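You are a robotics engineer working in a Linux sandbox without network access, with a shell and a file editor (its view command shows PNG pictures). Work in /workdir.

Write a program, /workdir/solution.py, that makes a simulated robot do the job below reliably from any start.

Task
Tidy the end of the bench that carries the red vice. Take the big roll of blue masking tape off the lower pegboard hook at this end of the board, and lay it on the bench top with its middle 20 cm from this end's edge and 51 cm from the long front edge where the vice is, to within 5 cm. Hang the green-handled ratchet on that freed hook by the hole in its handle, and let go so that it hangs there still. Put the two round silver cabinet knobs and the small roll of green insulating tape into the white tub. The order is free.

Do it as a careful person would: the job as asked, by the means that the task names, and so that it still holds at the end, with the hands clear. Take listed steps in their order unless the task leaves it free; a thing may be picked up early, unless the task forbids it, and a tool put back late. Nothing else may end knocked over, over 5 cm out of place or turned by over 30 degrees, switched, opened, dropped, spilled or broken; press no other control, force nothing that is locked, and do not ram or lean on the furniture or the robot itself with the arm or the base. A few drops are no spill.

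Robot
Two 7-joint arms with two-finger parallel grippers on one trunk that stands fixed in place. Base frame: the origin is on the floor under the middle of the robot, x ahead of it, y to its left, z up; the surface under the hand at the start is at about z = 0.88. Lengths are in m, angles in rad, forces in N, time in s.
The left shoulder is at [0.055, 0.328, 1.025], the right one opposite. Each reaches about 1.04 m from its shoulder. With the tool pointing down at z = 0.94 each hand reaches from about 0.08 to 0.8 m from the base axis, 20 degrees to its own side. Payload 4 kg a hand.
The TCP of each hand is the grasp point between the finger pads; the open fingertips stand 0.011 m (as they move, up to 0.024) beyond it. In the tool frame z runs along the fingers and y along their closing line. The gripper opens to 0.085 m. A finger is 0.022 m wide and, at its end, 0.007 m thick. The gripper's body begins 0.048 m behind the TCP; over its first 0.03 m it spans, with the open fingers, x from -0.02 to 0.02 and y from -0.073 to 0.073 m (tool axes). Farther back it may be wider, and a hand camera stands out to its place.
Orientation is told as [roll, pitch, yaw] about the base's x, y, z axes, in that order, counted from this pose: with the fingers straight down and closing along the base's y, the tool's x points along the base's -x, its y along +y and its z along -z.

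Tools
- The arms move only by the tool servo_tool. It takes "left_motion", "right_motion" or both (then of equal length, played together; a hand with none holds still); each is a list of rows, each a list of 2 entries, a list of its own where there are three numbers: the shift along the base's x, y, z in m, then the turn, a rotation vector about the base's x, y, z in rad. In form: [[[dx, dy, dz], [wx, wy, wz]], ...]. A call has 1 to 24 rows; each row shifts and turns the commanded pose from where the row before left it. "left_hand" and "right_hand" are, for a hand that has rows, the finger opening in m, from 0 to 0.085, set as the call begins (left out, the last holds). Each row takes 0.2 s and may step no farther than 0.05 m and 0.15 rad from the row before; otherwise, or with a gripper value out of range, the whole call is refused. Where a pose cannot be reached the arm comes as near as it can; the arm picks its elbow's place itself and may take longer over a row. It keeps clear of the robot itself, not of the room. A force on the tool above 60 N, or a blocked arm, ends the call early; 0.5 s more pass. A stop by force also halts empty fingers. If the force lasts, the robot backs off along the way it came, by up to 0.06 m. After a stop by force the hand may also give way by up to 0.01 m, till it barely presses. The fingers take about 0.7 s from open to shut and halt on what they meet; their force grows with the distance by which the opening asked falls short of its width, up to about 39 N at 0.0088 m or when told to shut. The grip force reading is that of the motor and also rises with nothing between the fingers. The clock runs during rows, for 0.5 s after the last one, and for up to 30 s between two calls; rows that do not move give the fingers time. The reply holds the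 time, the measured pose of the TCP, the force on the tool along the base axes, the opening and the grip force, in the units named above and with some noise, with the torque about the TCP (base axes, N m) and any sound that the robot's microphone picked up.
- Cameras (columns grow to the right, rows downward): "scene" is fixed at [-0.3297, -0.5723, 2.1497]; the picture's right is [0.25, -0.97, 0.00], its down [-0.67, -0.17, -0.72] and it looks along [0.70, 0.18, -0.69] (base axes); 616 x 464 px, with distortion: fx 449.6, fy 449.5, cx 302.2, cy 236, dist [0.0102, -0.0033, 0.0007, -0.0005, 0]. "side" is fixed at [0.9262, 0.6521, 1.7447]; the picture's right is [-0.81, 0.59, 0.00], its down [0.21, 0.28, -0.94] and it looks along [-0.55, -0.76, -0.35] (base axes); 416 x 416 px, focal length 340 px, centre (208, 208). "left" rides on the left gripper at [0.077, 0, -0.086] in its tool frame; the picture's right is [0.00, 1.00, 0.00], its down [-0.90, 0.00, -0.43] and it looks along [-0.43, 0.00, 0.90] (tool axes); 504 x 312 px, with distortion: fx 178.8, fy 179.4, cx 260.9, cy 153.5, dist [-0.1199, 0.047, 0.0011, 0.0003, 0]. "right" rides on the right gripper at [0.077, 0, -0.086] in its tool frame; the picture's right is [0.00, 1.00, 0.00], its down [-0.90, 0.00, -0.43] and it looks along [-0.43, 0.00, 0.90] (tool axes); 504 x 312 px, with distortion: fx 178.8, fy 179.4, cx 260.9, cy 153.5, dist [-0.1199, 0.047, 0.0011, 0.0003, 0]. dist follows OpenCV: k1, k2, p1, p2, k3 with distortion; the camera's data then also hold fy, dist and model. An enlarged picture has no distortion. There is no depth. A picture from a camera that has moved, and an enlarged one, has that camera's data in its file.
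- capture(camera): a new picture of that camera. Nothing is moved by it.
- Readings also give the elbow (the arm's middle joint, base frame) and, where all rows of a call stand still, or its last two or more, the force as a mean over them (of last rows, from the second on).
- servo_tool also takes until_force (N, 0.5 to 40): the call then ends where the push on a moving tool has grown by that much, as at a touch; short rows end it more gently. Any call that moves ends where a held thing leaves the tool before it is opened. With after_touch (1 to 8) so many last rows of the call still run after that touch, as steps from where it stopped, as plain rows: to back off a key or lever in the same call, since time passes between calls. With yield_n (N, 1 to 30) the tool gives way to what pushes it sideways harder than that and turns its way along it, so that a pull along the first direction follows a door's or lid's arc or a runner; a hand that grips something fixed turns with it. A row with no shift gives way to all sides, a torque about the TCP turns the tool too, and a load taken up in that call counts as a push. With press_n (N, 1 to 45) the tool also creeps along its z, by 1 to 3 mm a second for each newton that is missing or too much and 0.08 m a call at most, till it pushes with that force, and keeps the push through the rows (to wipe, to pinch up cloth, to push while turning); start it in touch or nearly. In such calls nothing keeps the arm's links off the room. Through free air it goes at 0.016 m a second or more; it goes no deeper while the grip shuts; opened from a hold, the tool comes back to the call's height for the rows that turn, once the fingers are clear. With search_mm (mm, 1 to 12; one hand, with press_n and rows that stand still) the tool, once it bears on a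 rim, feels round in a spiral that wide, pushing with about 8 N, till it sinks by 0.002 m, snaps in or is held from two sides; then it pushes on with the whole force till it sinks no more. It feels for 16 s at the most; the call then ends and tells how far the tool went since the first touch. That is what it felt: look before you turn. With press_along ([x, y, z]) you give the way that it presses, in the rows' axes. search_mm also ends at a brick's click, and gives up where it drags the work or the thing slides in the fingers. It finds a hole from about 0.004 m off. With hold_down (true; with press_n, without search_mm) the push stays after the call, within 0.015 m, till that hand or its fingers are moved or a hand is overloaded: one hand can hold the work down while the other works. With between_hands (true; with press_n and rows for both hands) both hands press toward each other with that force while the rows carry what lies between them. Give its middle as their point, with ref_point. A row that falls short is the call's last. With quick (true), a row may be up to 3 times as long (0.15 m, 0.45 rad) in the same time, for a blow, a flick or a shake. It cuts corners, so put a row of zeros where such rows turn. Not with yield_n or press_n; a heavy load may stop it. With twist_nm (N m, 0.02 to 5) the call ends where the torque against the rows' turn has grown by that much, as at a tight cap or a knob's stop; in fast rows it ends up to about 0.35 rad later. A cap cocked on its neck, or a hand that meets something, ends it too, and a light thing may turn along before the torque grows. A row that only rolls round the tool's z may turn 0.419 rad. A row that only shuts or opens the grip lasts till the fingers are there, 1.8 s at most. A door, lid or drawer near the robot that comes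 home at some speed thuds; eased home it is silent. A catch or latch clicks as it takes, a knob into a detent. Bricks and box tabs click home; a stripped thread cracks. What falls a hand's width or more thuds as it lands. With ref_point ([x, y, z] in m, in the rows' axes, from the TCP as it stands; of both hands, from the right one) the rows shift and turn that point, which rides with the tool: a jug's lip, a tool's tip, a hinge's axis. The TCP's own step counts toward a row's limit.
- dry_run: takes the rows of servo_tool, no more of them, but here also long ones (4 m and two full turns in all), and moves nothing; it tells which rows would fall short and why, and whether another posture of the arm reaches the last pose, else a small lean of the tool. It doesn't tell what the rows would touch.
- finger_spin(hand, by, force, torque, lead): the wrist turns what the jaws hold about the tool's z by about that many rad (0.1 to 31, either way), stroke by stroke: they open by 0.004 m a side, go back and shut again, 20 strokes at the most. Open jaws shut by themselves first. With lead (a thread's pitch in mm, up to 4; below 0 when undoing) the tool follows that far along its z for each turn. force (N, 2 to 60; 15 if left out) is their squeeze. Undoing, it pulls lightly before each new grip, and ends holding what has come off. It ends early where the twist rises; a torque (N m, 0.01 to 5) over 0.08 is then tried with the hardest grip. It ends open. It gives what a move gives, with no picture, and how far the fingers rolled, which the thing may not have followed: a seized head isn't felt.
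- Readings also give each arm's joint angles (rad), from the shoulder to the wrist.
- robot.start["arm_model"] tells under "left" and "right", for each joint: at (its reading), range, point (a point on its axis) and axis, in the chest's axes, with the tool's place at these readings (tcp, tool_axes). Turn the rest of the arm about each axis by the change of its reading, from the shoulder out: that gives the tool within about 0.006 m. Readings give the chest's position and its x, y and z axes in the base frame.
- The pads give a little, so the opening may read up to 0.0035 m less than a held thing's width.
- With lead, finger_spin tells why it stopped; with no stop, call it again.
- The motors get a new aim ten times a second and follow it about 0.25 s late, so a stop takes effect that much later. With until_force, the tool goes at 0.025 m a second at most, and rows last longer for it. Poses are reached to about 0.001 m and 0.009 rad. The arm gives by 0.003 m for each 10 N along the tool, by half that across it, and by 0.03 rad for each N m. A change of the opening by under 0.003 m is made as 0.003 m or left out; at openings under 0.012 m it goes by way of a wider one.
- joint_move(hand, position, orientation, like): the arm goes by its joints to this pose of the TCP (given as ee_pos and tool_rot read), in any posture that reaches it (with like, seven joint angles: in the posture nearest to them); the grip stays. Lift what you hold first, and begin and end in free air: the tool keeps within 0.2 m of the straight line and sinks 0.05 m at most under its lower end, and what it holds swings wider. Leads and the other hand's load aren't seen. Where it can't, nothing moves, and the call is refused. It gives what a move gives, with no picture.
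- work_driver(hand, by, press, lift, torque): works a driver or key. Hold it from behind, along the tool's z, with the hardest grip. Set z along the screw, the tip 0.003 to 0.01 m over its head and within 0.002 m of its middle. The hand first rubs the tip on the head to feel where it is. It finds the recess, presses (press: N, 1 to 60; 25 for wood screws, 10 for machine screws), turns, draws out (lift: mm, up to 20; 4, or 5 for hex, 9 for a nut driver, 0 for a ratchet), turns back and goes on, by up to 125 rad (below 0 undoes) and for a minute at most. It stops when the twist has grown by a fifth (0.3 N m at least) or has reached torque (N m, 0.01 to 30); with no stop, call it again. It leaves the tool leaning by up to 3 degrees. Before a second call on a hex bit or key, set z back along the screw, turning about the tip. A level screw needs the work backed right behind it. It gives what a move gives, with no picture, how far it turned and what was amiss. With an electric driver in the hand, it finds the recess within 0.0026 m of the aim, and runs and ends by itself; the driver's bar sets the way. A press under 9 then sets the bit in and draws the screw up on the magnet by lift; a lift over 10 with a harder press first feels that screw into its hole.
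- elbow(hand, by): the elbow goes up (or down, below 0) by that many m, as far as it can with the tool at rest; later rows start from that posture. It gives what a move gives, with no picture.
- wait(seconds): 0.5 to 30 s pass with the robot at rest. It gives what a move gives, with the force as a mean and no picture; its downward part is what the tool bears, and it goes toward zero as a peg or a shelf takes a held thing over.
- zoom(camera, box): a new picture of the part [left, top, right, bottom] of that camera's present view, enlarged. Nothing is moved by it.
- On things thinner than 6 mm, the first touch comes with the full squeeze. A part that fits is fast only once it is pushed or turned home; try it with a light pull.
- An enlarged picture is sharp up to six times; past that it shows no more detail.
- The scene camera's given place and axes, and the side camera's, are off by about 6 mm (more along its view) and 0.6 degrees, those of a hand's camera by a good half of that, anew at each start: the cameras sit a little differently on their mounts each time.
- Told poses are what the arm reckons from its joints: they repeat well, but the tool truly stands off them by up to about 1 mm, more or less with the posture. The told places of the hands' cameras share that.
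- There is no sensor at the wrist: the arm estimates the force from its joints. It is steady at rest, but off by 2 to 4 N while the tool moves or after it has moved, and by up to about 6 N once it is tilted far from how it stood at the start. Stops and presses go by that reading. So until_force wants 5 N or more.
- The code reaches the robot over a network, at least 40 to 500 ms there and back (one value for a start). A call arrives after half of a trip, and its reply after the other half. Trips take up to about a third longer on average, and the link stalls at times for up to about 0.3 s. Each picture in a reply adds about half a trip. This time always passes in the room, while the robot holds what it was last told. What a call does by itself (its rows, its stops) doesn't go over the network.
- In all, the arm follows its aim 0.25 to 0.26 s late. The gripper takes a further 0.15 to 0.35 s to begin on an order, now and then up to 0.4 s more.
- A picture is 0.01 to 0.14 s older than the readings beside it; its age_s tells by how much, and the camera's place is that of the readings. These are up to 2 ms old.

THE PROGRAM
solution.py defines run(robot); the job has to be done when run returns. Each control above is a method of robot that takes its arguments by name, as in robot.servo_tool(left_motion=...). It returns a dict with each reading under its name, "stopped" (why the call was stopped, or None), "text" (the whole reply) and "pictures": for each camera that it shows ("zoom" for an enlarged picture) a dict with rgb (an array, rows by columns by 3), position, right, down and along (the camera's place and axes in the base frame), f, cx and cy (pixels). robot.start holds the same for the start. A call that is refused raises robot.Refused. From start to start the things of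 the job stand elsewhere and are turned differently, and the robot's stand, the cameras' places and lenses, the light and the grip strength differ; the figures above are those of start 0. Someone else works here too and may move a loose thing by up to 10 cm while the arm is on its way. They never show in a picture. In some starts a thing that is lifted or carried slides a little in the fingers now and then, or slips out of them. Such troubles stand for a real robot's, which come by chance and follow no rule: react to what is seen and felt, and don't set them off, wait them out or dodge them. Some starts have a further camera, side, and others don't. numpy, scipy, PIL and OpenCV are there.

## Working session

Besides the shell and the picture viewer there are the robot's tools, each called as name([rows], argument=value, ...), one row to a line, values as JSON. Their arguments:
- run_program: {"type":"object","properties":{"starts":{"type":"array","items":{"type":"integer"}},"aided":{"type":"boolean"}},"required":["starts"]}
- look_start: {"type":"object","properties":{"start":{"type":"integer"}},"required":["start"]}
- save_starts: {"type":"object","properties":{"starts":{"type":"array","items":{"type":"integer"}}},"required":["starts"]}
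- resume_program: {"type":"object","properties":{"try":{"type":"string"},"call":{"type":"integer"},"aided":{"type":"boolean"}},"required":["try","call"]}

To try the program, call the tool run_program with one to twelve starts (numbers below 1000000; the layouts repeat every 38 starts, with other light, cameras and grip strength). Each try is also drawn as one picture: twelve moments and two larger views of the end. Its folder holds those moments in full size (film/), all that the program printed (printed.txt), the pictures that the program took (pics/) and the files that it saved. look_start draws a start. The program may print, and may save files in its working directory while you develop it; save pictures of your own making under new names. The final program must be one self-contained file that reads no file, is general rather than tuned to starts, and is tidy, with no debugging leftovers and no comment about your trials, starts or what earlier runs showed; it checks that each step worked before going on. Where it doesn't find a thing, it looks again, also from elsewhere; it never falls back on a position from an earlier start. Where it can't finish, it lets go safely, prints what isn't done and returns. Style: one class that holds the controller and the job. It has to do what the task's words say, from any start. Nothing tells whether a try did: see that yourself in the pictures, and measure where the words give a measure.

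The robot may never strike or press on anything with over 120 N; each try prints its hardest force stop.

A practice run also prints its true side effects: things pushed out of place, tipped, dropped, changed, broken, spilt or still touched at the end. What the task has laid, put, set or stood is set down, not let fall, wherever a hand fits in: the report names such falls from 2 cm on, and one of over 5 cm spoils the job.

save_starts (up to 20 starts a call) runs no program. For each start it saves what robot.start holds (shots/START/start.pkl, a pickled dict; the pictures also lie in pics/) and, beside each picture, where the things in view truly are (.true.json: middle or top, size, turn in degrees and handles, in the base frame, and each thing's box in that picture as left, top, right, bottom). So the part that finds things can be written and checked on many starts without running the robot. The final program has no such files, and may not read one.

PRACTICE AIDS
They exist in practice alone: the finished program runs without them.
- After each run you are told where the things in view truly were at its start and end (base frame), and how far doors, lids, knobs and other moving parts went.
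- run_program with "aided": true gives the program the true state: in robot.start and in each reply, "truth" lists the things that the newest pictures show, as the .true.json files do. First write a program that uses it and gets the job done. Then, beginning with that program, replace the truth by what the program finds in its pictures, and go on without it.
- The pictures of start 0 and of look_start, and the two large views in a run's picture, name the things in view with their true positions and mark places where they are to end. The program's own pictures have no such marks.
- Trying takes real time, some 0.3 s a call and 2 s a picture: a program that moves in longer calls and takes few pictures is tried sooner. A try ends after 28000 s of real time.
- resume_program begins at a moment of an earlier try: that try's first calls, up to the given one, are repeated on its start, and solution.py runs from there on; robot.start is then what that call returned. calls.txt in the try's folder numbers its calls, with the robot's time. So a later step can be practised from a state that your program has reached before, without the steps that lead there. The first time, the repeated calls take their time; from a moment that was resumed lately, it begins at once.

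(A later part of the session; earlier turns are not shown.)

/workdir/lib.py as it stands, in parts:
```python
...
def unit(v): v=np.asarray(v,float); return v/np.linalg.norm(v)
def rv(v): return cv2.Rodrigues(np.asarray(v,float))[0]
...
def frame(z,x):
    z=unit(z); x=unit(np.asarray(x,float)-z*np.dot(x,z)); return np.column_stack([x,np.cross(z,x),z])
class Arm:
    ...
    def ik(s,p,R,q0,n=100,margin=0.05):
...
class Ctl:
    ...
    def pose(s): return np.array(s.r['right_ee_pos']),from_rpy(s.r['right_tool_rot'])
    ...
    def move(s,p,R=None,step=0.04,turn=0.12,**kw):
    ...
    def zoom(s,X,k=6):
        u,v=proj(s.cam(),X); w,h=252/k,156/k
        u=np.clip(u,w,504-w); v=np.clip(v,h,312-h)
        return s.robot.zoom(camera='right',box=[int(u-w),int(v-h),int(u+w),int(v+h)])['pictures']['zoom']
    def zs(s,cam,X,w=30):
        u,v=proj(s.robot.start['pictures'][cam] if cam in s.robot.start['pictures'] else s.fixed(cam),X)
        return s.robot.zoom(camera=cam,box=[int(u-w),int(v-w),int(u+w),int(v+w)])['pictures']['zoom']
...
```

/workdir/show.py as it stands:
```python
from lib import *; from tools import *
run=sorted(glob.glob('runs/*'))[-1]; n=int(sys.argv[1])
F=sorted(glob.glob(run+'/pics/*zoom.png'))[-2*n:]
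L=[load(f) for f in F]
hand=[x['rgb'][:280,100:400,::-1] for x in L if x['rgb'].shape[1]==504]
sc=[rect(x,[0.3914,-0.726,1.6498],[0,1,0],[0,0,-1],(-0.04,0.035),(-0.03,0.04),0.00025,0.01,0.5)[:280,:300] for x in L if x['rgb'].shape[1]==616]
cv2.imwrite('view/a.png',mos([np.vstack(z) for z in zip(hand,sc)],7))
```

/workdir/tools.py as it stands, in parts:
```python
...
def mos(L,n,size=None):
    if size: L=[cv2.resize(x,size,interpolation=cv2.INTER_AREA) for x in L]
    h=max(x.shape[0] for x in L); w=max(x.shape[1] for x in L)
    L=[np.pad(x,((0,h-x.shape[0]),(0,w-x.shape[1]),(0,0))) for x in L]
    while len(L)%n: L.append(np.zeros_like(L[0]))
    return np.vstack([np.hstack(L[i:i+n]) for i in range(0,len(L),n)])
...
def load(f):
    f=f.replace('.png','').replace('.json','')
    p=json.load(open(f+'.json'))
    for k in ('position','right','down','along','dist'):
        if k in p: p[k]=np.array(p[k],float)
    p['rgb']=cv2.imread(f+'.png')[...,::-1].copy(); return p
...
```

View /workdir/view/a.png

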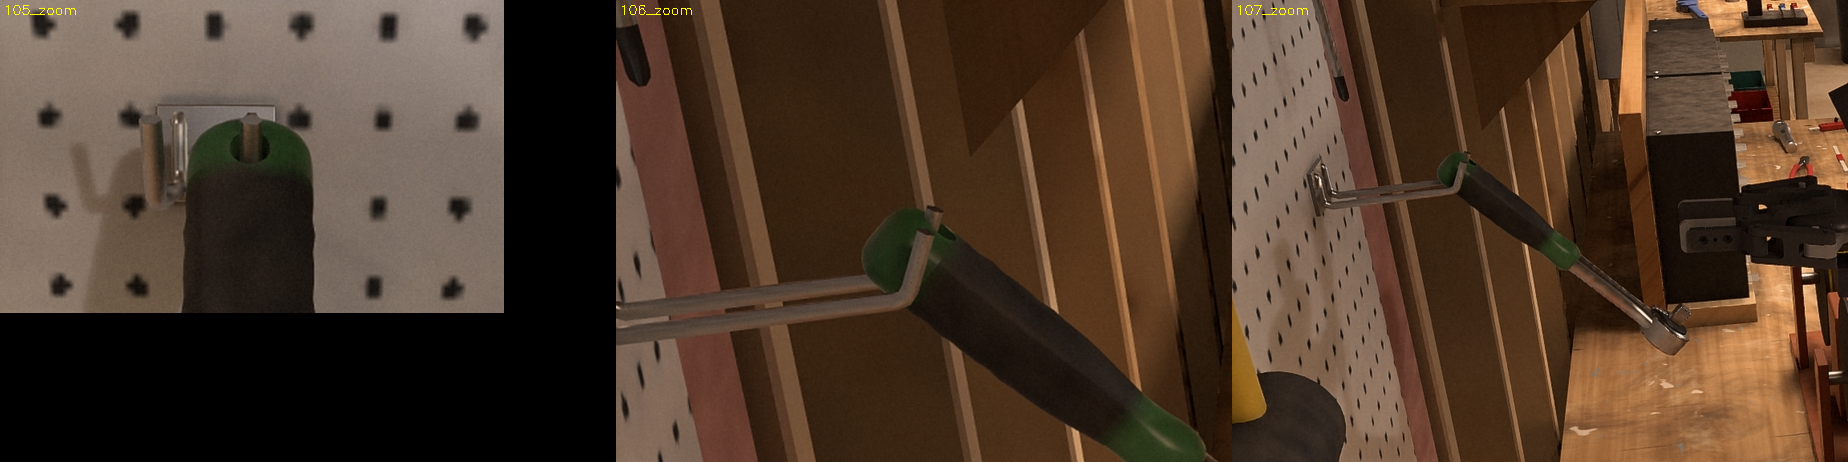

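```bash
cd /workdir && python3 -c "
import cv2
im=cv2.imread('runs/015_start1/film.png'); print(im.shape)
h=im.shape[0]
cv2.imwrite('view/a.png',im[h//2:])
"; grep -l hook shots/*/pics/*.true.json | wc -l; grep -ho '"name": "[^"]*"' shots/*/pics/*.true.json | sort | uniq -c
```

```text
(1000, 1280, 3)
152
     20 "name": "bench grinder switch"
    140 "name": "bench grinder wheels"
    152 "name": "bottom right pegboard hook"
    304 "name": "cabinet knob"
    152 "name": "insulating tape"
    152 "name": "masking tape"
    152 "name": "ratchet"
    152 "name": "vice jaw"
    152 "name": "vice screw handle"
    152 "name": "weighing tub inside"
    152 "name": "weighing tub"
```

View /workdir/view/a.png

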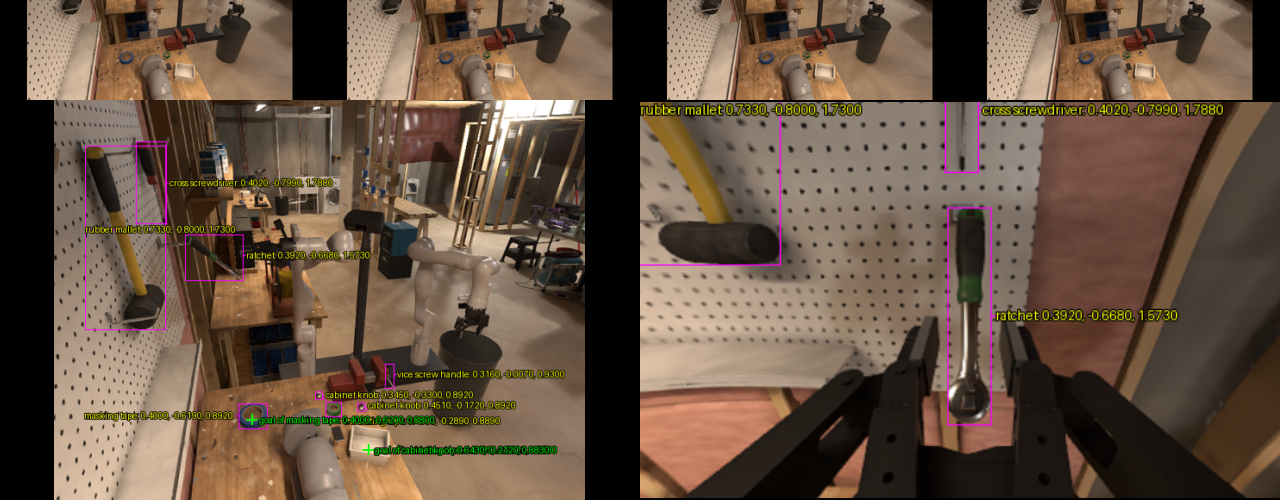

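```bash
cd /workdir && tail -15 runs/015_start1/calls.txt; cat > e.py <<'E'
def run(robot):
    np.set_printoptions(precision=4,suppress=True,linewidth=170)
    c=Ctl(robot)
    C=np.array([0.3914,-0.728,1.642])
    def look():
        c.zoom(C); c.zs('scene',C,25)
        r=robot.capture(camera='scene')
        print([ (t['centre'],t['tilt'],t['yaw'],t.get('handles')) for t in r['truth']['things'] if t['name']=='ratchet'] if isinstance(r['truth'],dict) else [t for t in r['truth'] if t['name']=='ratchet'])
    look()
    R=frame([0,-1,0.0],[0,0,1]); n=np.array([0,0.8,0.6])
    P=np.array([0.3914,-0.700,1.6495])
    c.move([0.3914,-0.62,1.65],R,right_hand=0.008)
    c.move(P+0.012*n,R,step=0.02); look()
    for d in (0.004,0,-0.004,-0.008,-0.012,-0.016):
        c.move(P+d*n,R,step=0.002); look()
    c.move([0.3914,-0.62,1.66],R); look()
E
cat lib.py e.py > solution.py
```

```text
74 77.5 s capture
75 77.8 s zoom
76 78.0 s capture
77 78.2 s zoom
78 80.0 s servo_tool
79 80.1 s zoom
80 80.4 s zoom
81 82.5 s servo_tool
82 82.7 s zoom
83 82.9 s zoom
84 93.7 s wait
85 93.8 s zoom
86 94.0 s zoom
87 94.3 s zoom
88 94.5 s zoom
```

resume_program(try="runs/015_start1", call=84, aided=true)

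```text
start 1: the program ran to its end; ended at 113 s after 38 calls; force stops 0; side effects: none; picture: runs/016_start1/film.png
truly, at the start (base frame, m): masking tape middle [0.402, -0.794, 1.591], turned -11.0 degrees; ratchet middle [0.396, -0.448, 0.896], turned 44.0 degrees; bottom right pegboard hook top [0.402, -0.761, 1.629], turned 180.0 degrees; insulating tape middle [0.438, -0.289, 0.889], turned -11.0 degrees; weighing tub inside top [0.643, -0.212, 0.883], turned -114.0 degrees; cabinet knob middle [0.345, -0.33, 0.892], turned -28.0 degrees; cabinet knob middle [0.451, -0.172, 0.892], turned -45.0 degrees; vice jaw middle [0.34, -0.097, 0.958], slid to 0.0 (shut 0.0, open 0.064); weighing tub middle [0.643, -0.212, 0.905], turned -114.0 degrees; vice screw handle middle [0.316, -0.007, 0.93], turned to 0.0 degrees (shut 0.0, open 3840.0); bench grinder wheels middle [0.77, -0.43, 1.005], turned to 0.0 degrees (shut 0.0, open 180.0)
truly, at the end (base frame, m): masking tape middle [0.4, -0.619, 0.892], turned -72.0 degrees; ratchet middle [0.392, -0.668, 1.572], turned 90.0 degrees; bottom right pegboard hook top [0.402, -0.761, 1.629], turned 180.0 degrees; insulating tape middle [0.438, -0.289, 0.889], turned -11.0 degrees; weighing tub inside top [0.643, -0.212, 0.883], turned -114.0 degrees; cabinet knob middle [0.345, -0.33, 0.892], turned -28.0 degrees; cabinet knob middle [0.451, -0.172, 0.892], turned -45.0 degrees; cross screwdriver middle [0.402, -0.799, 1.788], turned -124.0 degrees; rubber mallet middle [0.733, -0.8, 1.73], turned 89.0 degrees; vice screw handle middle [0.316, -0.007, 0.93], turned to 0.0 degrees (shut 0.0, open 3840.0)
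truly, parts that move: vice jaw slides from 0 (shut) to 64 (open) mm: 0 at the start, 0 to 0 on the way, 0 at the end; vice screw handle turns from 0 (shut) to 3840 (open) degrees: 0 at the start, 0 to 0 on the way, 0 at the end; bench grinder wheels turns from 0 (shut) to 180 (open) degrees: 0 at the start, 0 to 0 on the way, 0 at the end
2] q [-0.354  0.298 -0.417  0.494  1.686  1.517 -0.775] F [2.0, 1.6, -2.5] [-0.49, 0.0, -0.42] open 0.0076 0.0 t 100.8
[{'name': 'ratchet', 'centre': [0.392, -0.668, 1.573], 'size': [0.199, 0.034, 0.032], 'yaw': 90.0, 'tilt': 45, 'foot_top_z': [1.491, 1.655], 'handles': [[0.392, -0.708, 1.607]]}]
at [ 0.3919 -0.7     1.6497] err [0.5 0.  0.2] [-0.     0.     0.007] q [-0.372  0.288 -0.419  0.522  1.674  1.51  -0.792] F [0.4, 1.0, -1.8] [-0.47, -0.1, -0.23] open 0.0076 0.1 t 102.5
[{'name': 'ratchet', 'centre': [0.392, -0.668, 1.573], 'size': [0.199, 0.034, 0.032], 'yaw': 90.0, 'tilt': 45, 'foot_top_z': [1.491, 1.655], 'handles': [[0.392, -0.708, 1.607]]}]
at [ 0.3923 -0.7024  1.6482] err [0.9 0.8 1.1] [-0.     0.     0.001] q [-0.382  0.286 -0.419  0.532  1.665  1.503 -0.799] F [1.9, 3.3, -2.1] [-0.57, -0.01, -0.32] open 0.0076 0.1 t 104.3
[{'name': 'ratchet', 'centre': [0.392, -0.668, 1.572], 'size': [0.199, 0.034, 0.032], 'yaw': 90.0, 'tilt': 45, 'foot_top_z': [1.49, 1.655], 'handles': [[0.392, -0.708, 1.607]]}]
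at [ 0.3921 -0.7024  1.6481] err [0.7 4.  3.4] [-0.004 -0.002  0.009] q [-0.393  0.278 -0.421  0.553  1.658  1.494 -0.815] F [3.5, 8.3, 2.6] [-0.65, -0.02, -0.31] open 0.0076 0.1 t 106.1
[{'name': 'ratchet', 'centre': [0.392, -0.668, 1.572], 'size': [0.199, 0.034, 0.032], 'yaw': 90.0, 'tilt': 45, 'foot_top_z': [1.49, 1.655], 'handles': [[0.392, -0.708, 1.607]]}]
at [ 0.3904 -0.7025  1.6479] err [-1.   7.1  5.6] [-0.006 -0.007  0.008] q [-0.401  0.269 -0.421  0.569  1.651  1.489 -0.826] F [2.9, 13.0, 4.0] [-0.61, -0.02, -0.24] open 0.0076 0.0 t 108.1
[{'name': 'ratchet', 'centre': [0.392, -0.668, 1.572], 'size': [0.199, 0.034, 0.032], 'yaw': 90.0, 'tilt': 45, 'foot_top_z': [1.49, 1.655], 'handles': [[0.392, -0.708, 1.607]]}]
at [ 0.3903 -0.7025  1.6478] err [-1.1 10.3  7.9] [-0.012 -0.01   0.013] q [-0.412  0.262 -0.421  0.588  1.646  1.48  -0.84 ] F [4.0, 17.9, 8.6] [-0.66, -0.06, -0.28] open 0.0076 0.0 t 109.8
[{'name': 'ratchet', 'centre': [0.392, -0.668, 1.572], 'size': [0.199, 0.034, 0.032], 'yaw': 90.0, 'tilt': 45, 'foot_top_z': [1.49, 1.655], 'handles': [[0.392, -0.708, 1.607]]}]
at [ 0.392  -0.6199  1.6603] err [0.6 0.1 0.3] [-0.    -0.     0.007] q [-0.087  0.304 -0.363  0.443  1.831  1.663 -0.73 ] F [-0.4, 1.7, -1.5] [-0.53, -0.16, -0.03] open 0.0076 0.2 t 112.0
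[{'name': 'ratchet', 'centre': [0.392, -0.668, 1.572], 'size': [0.199, 0.034, 0.032], 'yaw': 90.0, 'tilt': 46, 'foot_top_z': [1.49, 1.655], 'handles': [[0.392, -0.708, 1.607]]}]
```

```bash
cd /workdir && python3 show.py 9
```

```text
(no output)
```

View /workdir/view/a.png

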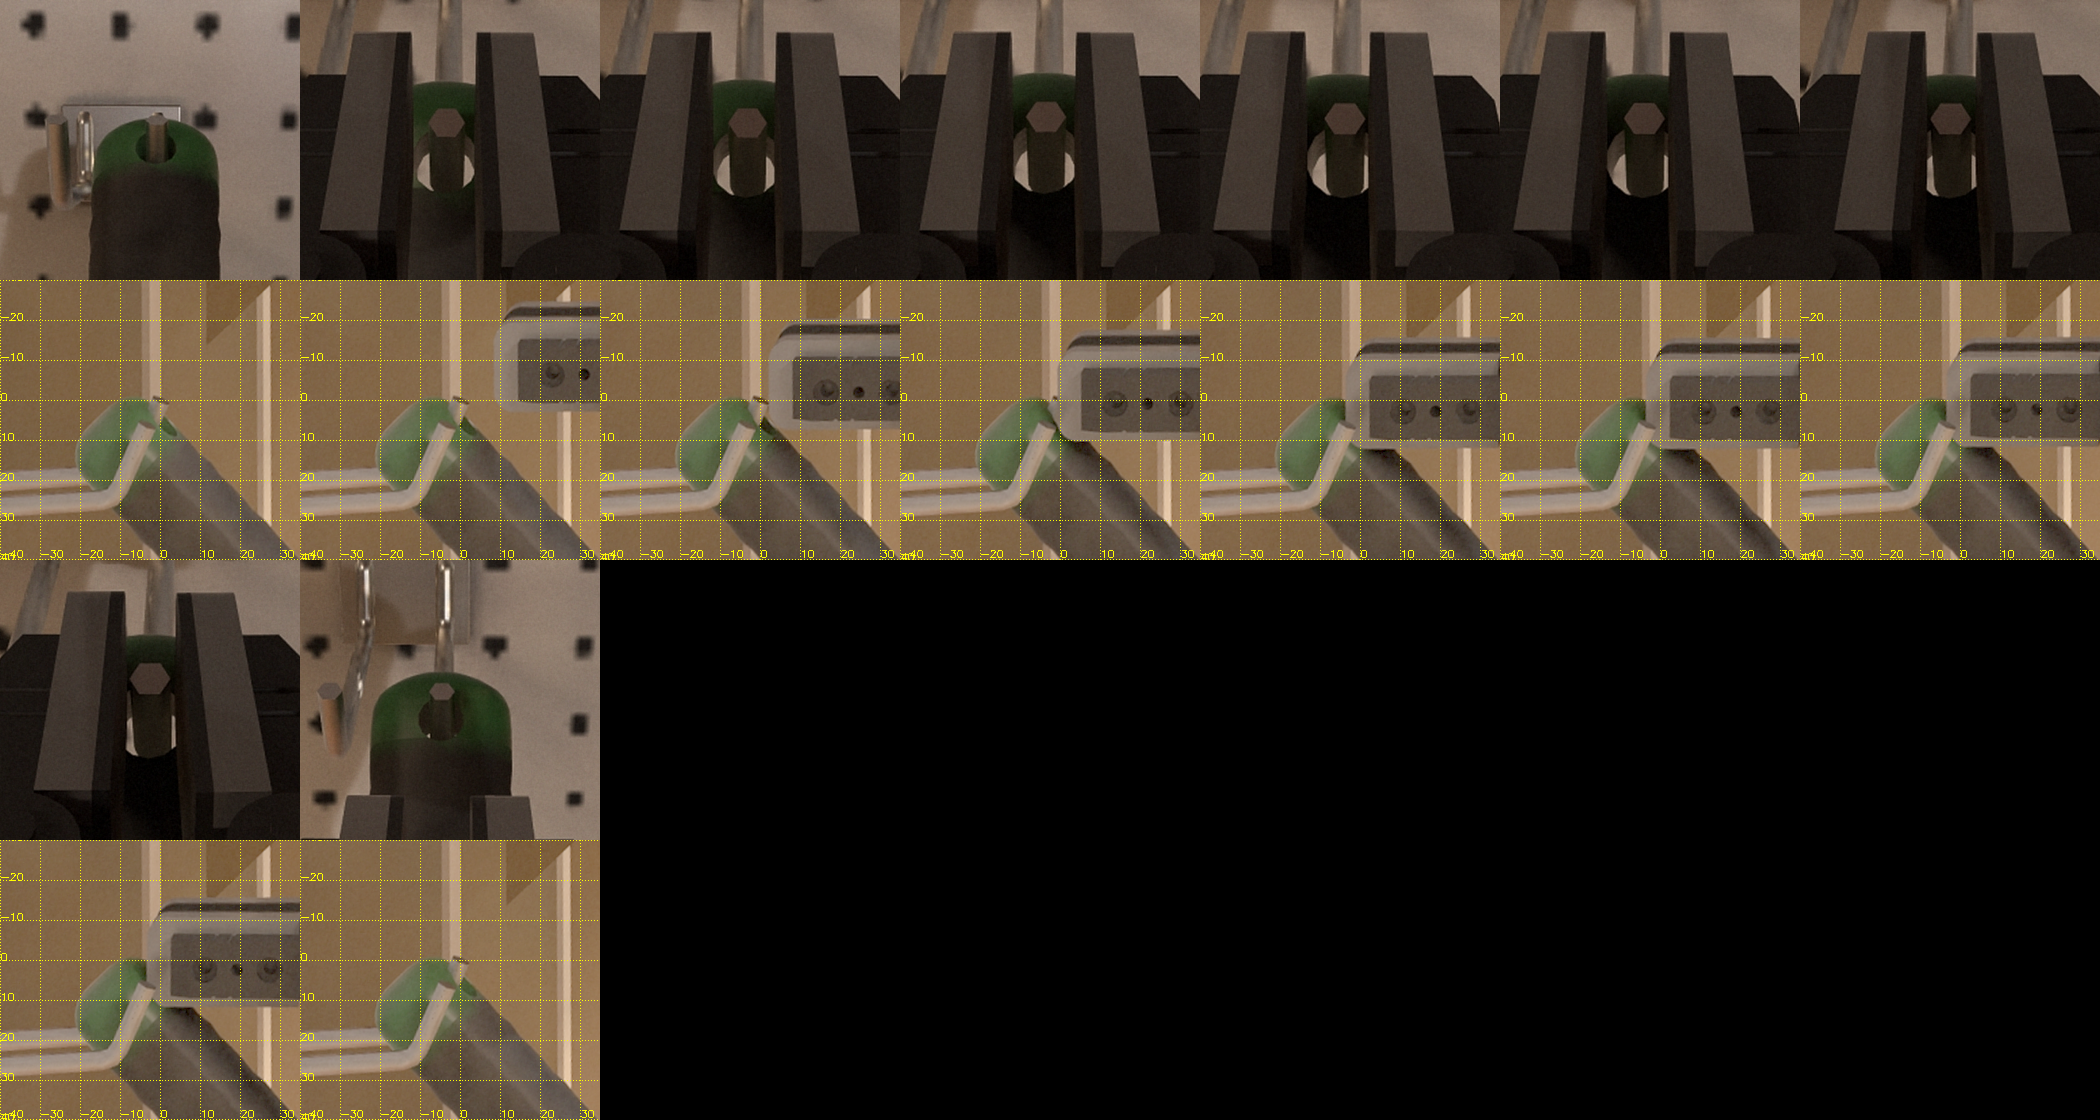

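```bash
cd /workdir
cat > e.py <<'E'
def run(robot):
    np.set_printoptions(precision=4,suppress=True,linewidth=170)
    c=Ctl(robot)
    b=np.radians(55); Rt=frame([0,-np.sin(b),-np.cos(b)],[0,0,1])
    Re=lambda e: rv([-np.radians(90-e),0,0])@Rt
    Rk=Re(58); n=np.array([0,0.53,0.848])
    h=Rk.T@(np.array([0.3906,-0.6662,1.6635])-0.011*n-[0.3911,-0.5698,1.6002])
    tip=np.array([0.3914,-0.724,1.6513]); u=np.array([0,0.41,0.912]); w=np.array([0,0.912,-0.41]); ex=np.array([1.,0,0])
    C=tip-0.011*u; R=Re(64); p=C-R@h
    c.cmd=(tip-0.012*u-Rk@h,Rk)
    c.move(p,R,step=0.003,turn=0.04); c.zoom(C)
    for k in range(8):
        a=k*np.pi/4; d=np.cos(a)*ex+np.sin(a)*w
        c.move(p+0.0055*d,R,step=0.003); c.zoom(C)
        c.move(p,R,step=0.003)
E
cat lib.py e.py > solution.py
```

```text
(no output)
```

resume_program(try="runs/013_start1", call=69, aided=true)

```text
start 1: the program ran to its end; ended at 95 s after 27 calls; force stops 0; side effects: ratchet is still touched; picture: runs/017_start1/film.png
truly, at the start (base frame, m): masking tape middle [0.402, -0.794, 1.591], turned -11.0 degrees; ratchet middle [0.396, -0.448, 0.896], turned 44.0 degrees; bottom right pegboard hook top [0.402, -0.761, 1.629], turned 180.0 degrees; insulating tape middle [0.438, -0.289, 0.889], turned -11.0 degrees; weighing tub inside top [0.643, -0.212, 0.883], turned -114.0 degrees; cabinet knob middle [0.345, -0.33, 0.892], turned -28.0 degrees; cabinet knob middle [0.451, -0.172, 0.892], turned -45.0 degrees; vice jaw middle [0.34, -0.097, 0.958], slid to 0.0 (shut 0.0, open 0.064); weighing tub middle [0.643, -0.212, 0.905], turned -114.0 degrees; vice screw handle middle [0.316, -0.007, 0.93], turned to 0.0 degrees (shut 0.0, open 3840.0); bench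 grinder wheels middle [0.77, -0.43, 1.005], turned to 0.0 degrees (shut 0.0, open 180.0)
truly, at the end (base frame, m): masking tape middle [0.4, -0.619, 0.892], turned -72.0 degrees; ratchet middle [0.392, -0.648, 1.602], turned 89.0 degrees; bottom right pegboard hook top [0.402, -0.761, 1.629], turned 180.0 degrees; insulating tape middle [0.438, -0.289, 0.889], turned -11.0 degrees; weighing tub inside top [0.643, -0.212, 0.883], turned -114.0 degrees; cabinet knob middle [0.345, -0.33, 0.892], turned -28.0 degrees; cabinet knob middle [0.451, -0.172, 0.892], turned -45.0 degrees; cross screwdriver middle [0.402, -0.799, 1.788], turned -124.0 degrees; rubber mallet middle [0.733, -0.8, 1.73], turned 89.0 degrees; vice screw handle middle [0.316, -0.007, 0.93], turned to 0.0 degrees (shut 0.0, open 3840.0)
truly, parts that move: vice jaw slides from 0 (shut) to 64 (open) mm: 0 at the start, 0 to 0 on the way, 0 at the end; vice screw handle turns from 0 (shut) to 3840 (open) degrees: 0 at the start, 0 to 0 on the way, 0 at the end; bench grinder wheels turns from 0 (shut) to 180 (open) degrees: 0 at the start, 0 to 0 on the way, 0 at the end
[-1.6, -3.5, -3.1] [-0.67, -0.08, -0.3] open 0.0164 34.6 t 79.6
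at [ 0.392  -0.6203  1.5993] err [0.1 0.9 1. ] [0.002 0.006 0.001] q [-0.133  0.267 -0.365  0.553  1.674  1.773 -0.817] F [2.0, 1.2, -4.9] [-0.54, 0.01, -0.47] open 0.0164 34.9 t 80.9
at [ 0.3911 -0.6192  1.5982] err [-0.8 -3.   2.2] [-0.001  0.005  0.001] q [-0.134  0.258 -0.365  0.578  1.67   1.773 -0.831] F [2.7, -7.4, -0.1] [-0.43, 0.0, -0.35] open 0.0164 34.7 t 82.0
at [ 0.3924 -0.6205  1.599 ] err [0.5 0.7 0.7] [0.002 0.006 0.001] q [-0.133  0.267 -0.361  0.557  1.672  1.772 -0.819] F [0.5, 0.1, -4.1] [-0.4, -0.02, -0.31] open 0.0164 34.5 t 83.3
at [ 0.3887 -0.6192  1.5986] err [ 0.7 -1.5  1.9] [-0.     0.007  0.008] q [-0.14   0.248 -0.365  0.586  1.66   1.772 -0.829] F [1.3, -4.1, -1.8] [-0.5, 0.0, -0.04] open 0.0164 34.6 t 84.3
at [ 0.3923 -0.6201  1.5991] err [0.4 1.1 0.8] [0.002 0.005 0.001] q [-0.129  0.269 -0.358  0.555  1.672  1.773 -0.82 ] F [-0.2, 0.6, -5.0] [-0.64, -0.05, -0.27] open 0.0164 34.8 t 85.7
at [ 0.3872 -0.6201  1.5992] err [0.8 1.1 0.9] [0.001 0.008 0.006] q [-0.143  0.246 -0.361  0.585  1.655  1.768 -0.826] F [2.4, 0.0, -5.7] [-0.7, -0.01, -0.13] open 0.0164 35.0 t 86.7
at [ 0.3917 -0.6203  1.599 ] err [-0.2  0.9  0.7] [0.002 0.005 0.001] q [-0.131  0.264 -0.356  0.562  1.667  1.772 -0.822] F [0.7, 0.4, -5.1] [-0.66, -0.12, -0.32] open 0.0164 34.6 t 88.0
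at [ 0.3894 -0.6229  1.6001] err [1.4 1.8 0.2] [0.006 0.007 0.004] q [-0.138  0.262 -0.356  0.553  1.658  1.768 -0.81 ] F [1.1, 4.6, -5.7] [-0.33, -0.07, -0.27] open 0.0164 35.0 t 89.1
at [ 0.3922 -0.6205  1.5994] err [0.3 0.7 1.1] [-0.     0.004 -0.001] q [-0.127  0.267 -0.353  0.555  1.669  1.772 -0.82 ] F [-0.2, 1.6, -4.5] [-0.43, -0.16, -0.23] open 0.0164 34.2 t 90.5
at [ 0.3921 -0.6227  1.6004] err [ 0.2  3.5 -0.1] [ 0.007  0.004 -0.002] q [-0.126  0.278 -0.349  0.527  1.669  1.772 -0.803] F [-1.0, 6.2, -7.4] [-0.34, -0.14, -0.42] open 0.0164 34.5 t 91.6
at [ 0.3915 -0.6208  1.5995] err [-0.4  0.4  1.2] [0.002 0.005 0.002] q [-0.129  0.264 -0.351  0.559  1.663  1.77  -0.819] F [0.6, -0.2, -5.6] [-0.65, -0.11, -0.18] open 0.0164 34.8 t 92.9
at [ 0.3949 -0.6225  1.6   ] err [-0.9  2.2  0.1] [ 0.006  0.003 -0.008] q [-0.119  0.288 -0.342  0.517  1.676  1.773 -0.803] F [-2.2, 5.2, -6.8] [-0.54, -0.05, -0.41] open 0.0164 34.6 t 93.9
at [ 0.3919 -0.6207  1.5993] err [0.  0.5 1. ] [0.002 0.005 0.001] q [-0.127  0.264 -0.347  0.56   1.662  1.768 -0.82 ] F [0.5, 1.1, -4.7] [-0.58, 0.03, -0.25] open 0.0164 34.7 t 95.2
```

```bash
cd /workdir && cat > t.py <<'E'
from tools import *
run=sorted(glob.glob('runs/*'))[-1]
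F=sorted(glob.glob(run+'/pics/*zoom.png'))[-9:]
L=[cv2.resize((255*(cv2.imread(f)[90:220,170:330]/255.)**0.6).astype('uint8'),None,fx=2,fy=2,interpolation=cv2.INTER_CUBIC) for f in F]
cv2.imwrite('view/a.png',mos(L,5))
E
python3 t.py
```

```text
(no output)
```

View /workdir/view/a.png

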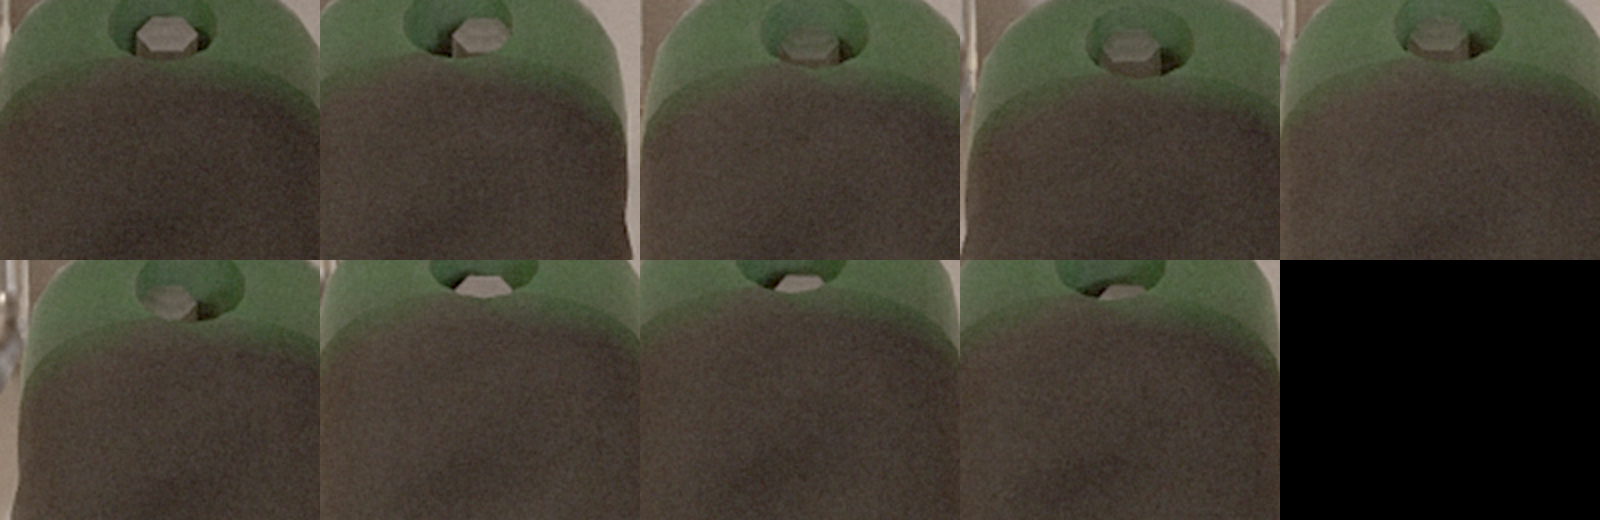

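```bash
cd /workdir
cat > truth.py <<'E'
import json,numpy as np
def T(s):
    th=json.load(open(f'/workdir/shots/{s%38}/pics/000_right.true.json'))['things']; d={}
    for t in th: d.setdefault(t['name'],[]).append(t)
    h=d['bottom right pegboard hook'][0]['top']; d['off']=np.array([h[0]-0.402,h[1]+0.761,h[2]-1.629]).round(3)
    return d
if __name__=='__main__':
  for s in range(38):
    d=T(s); f=lambda t:'(%.3f %.3f)'%tuple(t['centre'][:2])
    print(s,d['off'],'K',*[f(t) for t in d['cabinet knob']],'G',f(d['insulating tape'][0]),'T',f(d['weighing tub'][0]),int(d['weighing tub'][0]['yaw']),'R',f(d['ratchet'][0]),int(d['ratchet'][0]['yaw']),(np.array(d['masking tape'][0]['centre'])-d['off']).round(3))
  for n in ['ratchet','cabinet knob','insulating tape','weighing tub','masking tape']: print(n,{tuple(t['size']) for s in range(38) for t in T(s)[n]},{t['tilt'] for s in range(38) for t in T(s)[n]})
E
python3 truth.py; python3 -c "
import cv2,scipy,numpy; print(cv2.__version__,scipy.__version__,numpy.__version__, hasattr(cv2,'SIFT_create'))
import pickle
print({tuple(pickle.load(open(f'/workdir/shots/{s}/start.pkl','rb'))['right_ee_pos']) for s in range(38)})
"
```

```text
0 [0. 0. 0.] K (0.448 -0.197) (0.223 -0.349) G (0.371 -0.331) T (0.500 -0.383) -84 R (0.469 -0.521) 169 [ 0.402 -0.794  1.591]
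1 [0. 0. 0.] K (0.345 -0.330) (0.451 -0.172) G (0.438 -0.289) T (0.643 -0.212) -114 R (0.396 -0.448) 44 [ 0.402 -0.794  1.591]
2 [0. 0. 0.] K (0.406 -0.387) (0.278 -0.393) G (0.498 -0.139) T (0.461 -0.271) 89 R (0.490 -0.507) 170 [ 0.402 -0.794  1.591]
3 [ 0.05 -0.05  0.  ] K (0.487 -0.228) (0.296 -0.624) G (0.605 -0.369) T (0.675 -0.234) -179 R (0.569 -0.563) 174 [ 0.402 -0.794  1.591]
4 [0. 0. 0.] K (0.231 -0.399) (0.225 -0.304) G (0.599 -0.154) T (0.753 -0.268) 97 R (0.439 -0.361) -135 [ 0.402 -0.794  1.591]
5 [0. 0. 0.] K (0.431 -0.173) (0.254 -0.299) G (0.610 -0.148) T (0.510 -0.286) -106 R (0.545 -0.515) 28 [ 0.402 -0.794  1.591]
6 [0. 0. 0.] K (0.530 -0.507) (0.293 -0.478) G (0.548 -0.348) T (0.689 -0.245) -40 R (0.381 -0.482) 102 [ 0.402 -0.794  1.591]
7 [0. 0. 0.] K (0.364 -0.557) (0.383 -0.405) G (0.616 -0.202) T (0.477 -0.194) -93 R (0.583 -0.575) 91 [ 0.402 -0.794  1.591]
8 [-0.05 -0.05  0.  ] K (0.506 -0.585) (0.211 -0.270) G (0.469 -0.221) T (0.417 -0.366) -124 R (0.319 -0.575) 7 [ 0.402 -0.794  1.591]
9 [0. 0. 0.] K (0.532 -0.597) (0.451 -0.286) G (0.559 -0.175) T (0.484 -0.407) -68 R (0.390 -0.548) 0 [ 0.402 -0.794  1.591]
10 [-0.05 -0.05  0.  ] K (0.533 -0.540) (0.309 -0.374) G (0.497 -0.278) T (0.410 -0.437) 94 R (0.279 -0.569) -12 [ 0.402 -0.794  1.591]
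11 [0. 0. 0.] K (0.234 -0.591) (0.272 -0.312) G (0.433 -0.383) T (0.632 -0.284) -125 R (0.517 -0.468) 0 [ 0.402 -0.794  1.591]
12 [-0.05 -0.05  0.  ] K (0.421 -0.249) (0.204 -0.578) G (0.538 -0.254) T (0.416 -0.380) 0 R (0.406 -0.553) 149 [ 0.402 -0.794  1.591]
13 [0. 0. 0.] K (0.571 -0.319) (0.335 -0.570) G (0.296 -0.399) T (0.510 -0.427) 0 R (0.528 -0.601) 107 [ 0.402 -0.794  1.591]
14 [0. 0. 0.] K (0.555 -0.537) (0.308 -0.408) G (0.438 -0.230) T (0.483 -0.384) -105 R (0.385 -0.551) 172 [ 0.402 -0.794  1.591]
15 [ 0.15 -0.05  0.  ] K (0.366 -0.213) (0.665 -0.463) G (0.793 -0.218) T (0.651 -0.223) -17 R (0.457 -0.502) -26 [ 0.402 -0.794  1.591]
16 [ 0.   -0.05  0.  ] K (0.350 -0.407) (0.220 -0.347) G (0.453 -0.414) T (0.634 -0.311) 26 R (0.481 -0.571) -1 [ 0.402 -0.794  1.591]
17 [-0.05 -0.05  0.  ] K (0.209 -0.506) (0.213 -0.420) G (0.601 -0.215) T (0.501 -0.614) 82 R (0.472 -0.416) 13 [ 0.402 -0.794  1.591]
18 [0. 0. 0.] K (0.232 -0.349) (0.259 -0.414) G (0.594 -0.147) T (0.645 -0.297) -97 R (0.460 -0.499) 20 [ 0.402 -0.794  1.591]
19 [0. 0. 0.] K (0.376 -0.297) (0.292 -0.616) G (0.487 -0.197) T (0.534 -0.345) -81 R (0.378 -0.502) -171 [ 0.402 -0.794  1.591]
20 [ 0.   -0.05  0.  ] K (0.559 -0.569) (0.222 -0.601) G (0.436 -0.295) T (0.584 -0.373) 12 R (0.306 -0.481) 28 [ 0.402 -0.794  1.591]
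21 [0. 0. 0.] K (0.250 -0.402) (0.234 -0.581) G (0.494 -0.165) T (0.480 -0.358) -27 R (0.462 -0.505) 22 [ 0.402 -0.794  1.591]
22 [ 0.   -0.05  0.  ] K (0.549 -0.580) (0.228 -0.251) G (0.504 -0.290) T (0.640 -0.321) 9 R (0.433 -0.550) -131 [ 0.402 -0.794  1.591]
23 [0. 0. 0.] K (0.283 -0.572) (0.238 -0.500) G (0.444 -0.198) T (0.467 -0.343) 83 R (0.381 -0.490) 18 [ 0.402 -0.794  1.591]
24 [-0.05 -0.05  0.  ] K (0.371 -0.347) (0.279 -0.551) G (0.386 -0.202) T (0.580 -0.364) 12 R (0.470 -0.573) -25 [ 0.402 -0.794  1.591]
25 [ 0.   -0.05  0.  ] K (0.245 -0.307) (0.236 -0.436) G (0.695 -0.274) T (0.541 -0.331) -72 R (0.414 -0.575) 10 [ 0.402 -0.794  1.591]
26 [0. 0. 0.] K (0.405 -0.422) (0.424 -0.254) G (0.685 -0.329) T (0.571 -0.234) -80 R (0.417 -0.534) 163 [ 0.402 -0.794  1.591]
27 [0. 0. 0.] K (0.443 -0.558) (0.244 -0.262) G (0.557 -0.223) T (0.435 -0.369) 98 R (0.306 -0.508) -16 [ 0.402 -0.794  1.591]
28 [0. 0. 0.] K (0.511 -0.545) (0.420 -0.463) G (0.558 -0.161) T (0.529 -0.307) 108 R (0.370 -0.518) 0 [ 0.402 -0.794  1.591]
29 [0. 0. 0.] K (0.230 -0.417) (0.368 -0.534) G (0.656 -0.224) T (0.523 -0.305) -16 R (0.380 -0.457) 0 [ 0.402 -0.794  1.591]
30 [0. 0. 0.] K (0.558 -0.407) (0.261 -0.260) G (0.519 -0.224) T (0.680 -0.271) -25 R (0.359 -0.478) 40 [ 0.402 -0.794  1.591]
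31 [ 0.   -0.05  0.  ] K (0.251 -0.311) (0.438 -0.549) G (0.537 -0.219) T (0.532 -0.355) -20 R (0.548 -0.624) 61 [ 0.402 -0.794  1.591]
32 [0. 0. 0.] K (0.272 -0.492) (0.421 -0.314) G (0.699 -0.142) T (0.604 -0.298) 122 R (0.523 -0.574) 103 [ 0.402 -0.794  1.591]
33 [ 0.   -0.05  0.  ] K (0.315 -0.475) (0.319 -0.359) G (0.500 -0.212) T (0.465 -0.395) -36 R (0.467 -0.600) 14 [ 0.402 -0.794  1.591]
34 [0. 0. 0.] K (0.264 -0.325) (0.261 -0.403) G (0.459 -0.240) T (0.490 -0.499) -112 R (0.301 -0.548) 7 [ 0.402 -0.794  1.591]
35 [ 0.05 -0.05  0.  ] K (0.517 -0.222) (0.356 -0.484) G (0.634 -0.211) T (0.576 -0.365) -157 R (0.484 -0.590) -22 [ 0.402 -0.794  1.591]
36 [0. 0. 0.] K (0.295 -0.539) (0.287 -0.481) G (0.232 -0.165) T (0.427 -0.369) 109 R (0.443 -0.544) 178 [ 0.402 -0.794  1.591]
37 [0. 0. 0.] K (0.248 -0.280) (0.504 -0.478) G (0.549 -0.146) T (0.494 -0.350) -73 R (0.349 -0.564) 1 [ 0.402 -0.794  1.591]
ratchet {(0.199, 0.034, 0.032)} {0}
cabinet knob {(0.032, 0.031, 0.025)} {0}
insulating tape {(0.062, 0.062, 0.019)} {0}
weighing tub {(0.13, 0.11, 0.05)} {0}
masking tape {(0.112, 0.112, 0.025)} {93}
4.12.0 1.16.1 2.3.5 True
{(0.374, -0.3351, 1.1294), (0.3737, -0.3353, 1.1294), (0.3737, -0.3351, 1.1291), (0.3739, -0.3355, 1.1293), (0.3741, -0.3349, 1.1291), (0.3738, -0.3344, 1.129), (0.3742, -0.335, 1.1296), (0.3737, -0.3352, 1.129), (0.374, -0.3354, 1.1295), (0.373, -0.3356, 1.1299), (0.3736, -0.3351, 1.1294), (0.3735, -0.3351, 1.1296), (0.3737, -0.3353, 1.1293), (0.3742, -0.3347, 1.1294), (0.3737, -0.3354, 1.1296), (0.3734, -0.3351, 1.1292), (0.3739, -0.3353, 1.1293), (0.3739, -0.3351, 1.1295), (0.374, -0.3347, 1.1296), (0.3734, -0.3354, 1.1292), (0.374, -0.3357, 1.1295), (0.3735, -0.3354, 1.1296), (0.3736, -0.3352, 1.1291), (0.3739, -0.3352, 1.1293), (0.3739, -0.3354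, 1.1294), (0.374, -0.3351, 1.1295), (0.3742, -0.3357, 1.1294), (0.3734, -0.3352, 1.1293), (0.3738, -0.3353, 1.1295), (0.3735, -0.3357, 1.1296), (0.3738, -0.3354, 1.1294), (0.3741, -0.335, 1.1291), (0.3741, -0.3351, 1.1294), (0.3735, -0.3349, 1.129)}
```

```bash
cd /workdir && cat > t.py <<'E'
from lib import *
st=pickle.load(open('shots/1/start.pkl','rb')); arm=Arm(st); q0=np.array(st['right_joint angles'])
print(arm.lim)
u=unit([0,0.41,0.912]); S=np.array([0.055,-0.328,1.025])
qh=np.array([-0.133,0.267,-0.365,0.553,1.674,1.773,-0.817])
for beta in (55,60):
  b=np.radians(beta); Rt=frame([0,-np.sin(b),-np.cos(b)],[0,0,1]); h=Rt.T@[0,-0.113,-0.0135]
  for off in [(0,0),(0,-0.05),(-0.05,-0.05),(0.05,-0.05),(0.15,-0.05)]:
    tip=np.array([0.3914+off[0],-0.7245+off[1],1.651])
    for e in (62,58,54):
        out=[]
        for psi in (0,10,20,30,40):
            R=rv(u*np.radians(psi))@rv([-np.radians(90-e),0,0])@Rt
            p=tip+0.016*u-R@h; w=p-0.31*R[:,2]
            q=arm.ik(p,R,qh)
            out.append('%.3f%s'%(np.linalg.norm(w-S),' ' if q is not None else 'x'))
        print(beta,off,e,*out)
E
python3 t.py
```

```text
[[-3.05433  3.05433]
 [-2.19911  2.19911]
 [-3.05433  3.05433]
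 [ 0.03491  2.53073]
 [-3.05433  3.05433]
 [-2.04204  2.04204]
 [-3.05433  3.05433]]
55 (0, 0) 62 0.721  0.695  0.679  0.675  0.682 
55 (0, 0) 58 0.696  0.668  0.651  0.646  0.654 
55 (0, 0) 54 0.671  0.641  0.623  0.618  0.627 
55 (0, -0.05) 62 0.721  0.695  0.681  0.678  0.688 
55 (0, -0.05) 58 0.696  0.668  0.652  0.650  0.661 
55 (0, -0.05) 54 0.671  0.642  0.625  0.622  0.634 
55 (-0.05, -0.05) 62 0.699  0.677  0.667  0.669  0.683 
55 (-0.05, -0.05) 58 0.673  0.650  0.639  0.641  0.656 
55 (-0.05, -0.05) 54 0.647  0.622  0.611  0.613  0.629 
55 (0.05, -0.05) 62 0.746x 0.716  0.697  0.691  0.697 
55 (0.05, -0.05) 58 0.721  0.690  0.670  0.663  0.669 
55 (0.05, -0.05) 54 0.697  0.664  0.643  0.635  0.642 
55 (0.15, -0.05) 62 0.802x 0.766x 0.740x 0.726  0.724 
55 (0.15, -0.05) 58 0.779x 0.741x 0.713  0.698  0.696 
55 (0.15, -0.05) 54 0.757x 0.717  0.688  0.671  0.670 
60 (0, 0) 62 0.697  0.669  0.652  0.648  0.656 
60 (0, 0) 58 0.672  0.642  0.624  0.619  0.628 
60 (0, 0) 54 0.647  0.616  0.596  0.591  0.600 
60 (0, -0.05) 62 0.697  0.670  0.654  0.651  0.662 
60 (0, -0.05) 58 0.672  0.643  0.626  0.623  0.635 
60 (0, -0.05) 54 0.648  0.617  0.599  0.596  0.608 
60 (-0.05, -0.05) 62 0.675  0.651  0.640  0.642  0.658 
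60 (-0.05, -0.05) 58 0.649  0.624  0.612  0.614  0.631 
60 (-0.05, -0.05) 54 0.623  0.597  0.584  0.587  0.604 
60 (0.05, -0.05) 62 0.723  0.691  0.671  0.664  0.670 
60 (0.05, -0.05) 58 0.699  0.665  0.644  0.636  0.643 
60 (0.05, -0.05) 54 0.675  0.640  0.617  0.609  0.616 
60 (0.15, -0.05) 62 0.781x 0.743x 0.715  0.699  0.697 
60 (0.15, -0.05) 58 0.758x 0.718  0.688  0.672  0.670 
60 (0.15, -0.05) 54 0.737  0.695  0.663  0.646  0.644 
```

```bash
cd /workdir && cat > e.py <<'E'
def station(eye,target,xdir):
    a=frame(np.asarray(target,float)-eye,xdir)@rv([0,np.radians(8),0])
    return np.asarray(eye)-a@[0.077,0,-0.086],a
def run(robot):
    np.set_printoptions(precision=4,suppress=True,linewidth=170)
    c=Ctl(robot); Z=1.27
    th=robot.start['truth']; th=th['things'] if isinstance(th,dict) else th
    off=np.array([t['top'] for t in th if 'hook' in t['name']][0])-[0.402,-0.761,1.629]
    out={'start':{k:v for k,v in robot.start.items() if k!='pictures'},'lens':c.lens,'survey':[],'close':[],'hook':[]}
    def shot(key,X,k):
        p=c.zoom(X,k); p['pose']=c.pose(); out[key].append(p)
    for e,t,x in [((.46,-.40),(.46,-.40),(-1,0,0)),((.30,-.22),(.30,-.22),(0,-1,0)),((.46,-.22),(.46,-.22),(0,-1,0)),((.61,-.22),(.68,-.22),(0,-1,0)),((.60,-.40),(.66,-.40),(0,-1,0)),((.46,-.40),(.46,-.40),(0,-1,0)),((.30,-.40),(.30,-.40),(0,-1,0)),((.30,-.58),(.30,-.58),(0,-1,0)),((.44,-.57),(.46,-.58),(0,-1,0)),((.56,-.55),(.62,-.58),(0,-1,0))]:
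        p,R=station([*e,Z],[*t,0.88],x); c.move(p,R,step=0.05,turn=0.15); shot('survey',[*t,0.88],2)
    for t in th:
        if t['name'] in('cabinet knob','insulating tape','weighing tub','ratchet'):
            X=np.array(t['centre']); e=np.array([min(X[0],0.62),X[1],1.23])
            p,R=station(e,X,(0,-1,0)); c.move(p,R,step=0.05,turn=0.15); shot('close',X,4 if t['name']!='ratchet' else 3); out['close'][-1]['name']=t['name']
    c.move([0.40,-0.45,1.2],frame([0,0,-1],[0,-1,0]),step=0.05)
    c.move([0.38,-0.55,1.4],frame([0,-1,-0.6],[0,0,1]),step=0.05)
    R=frame([0.2,-1,0.1],[0,0,1])
    for p in ([0.30,-0.58,1.53],[0.38,-0.58,1.53],[0.34,-0.58,1.60]):
        c.move(p,R,step=0.05); shot('hook',off+[0.402,-0.78,1.60],3); shot('hook',off+[0.402,-0.73,1.645],6)
    pickle.dump(out,open('data.pkl','wb'))
E
cat lib.py e.py > solution.py
```

```text
(no output)
```

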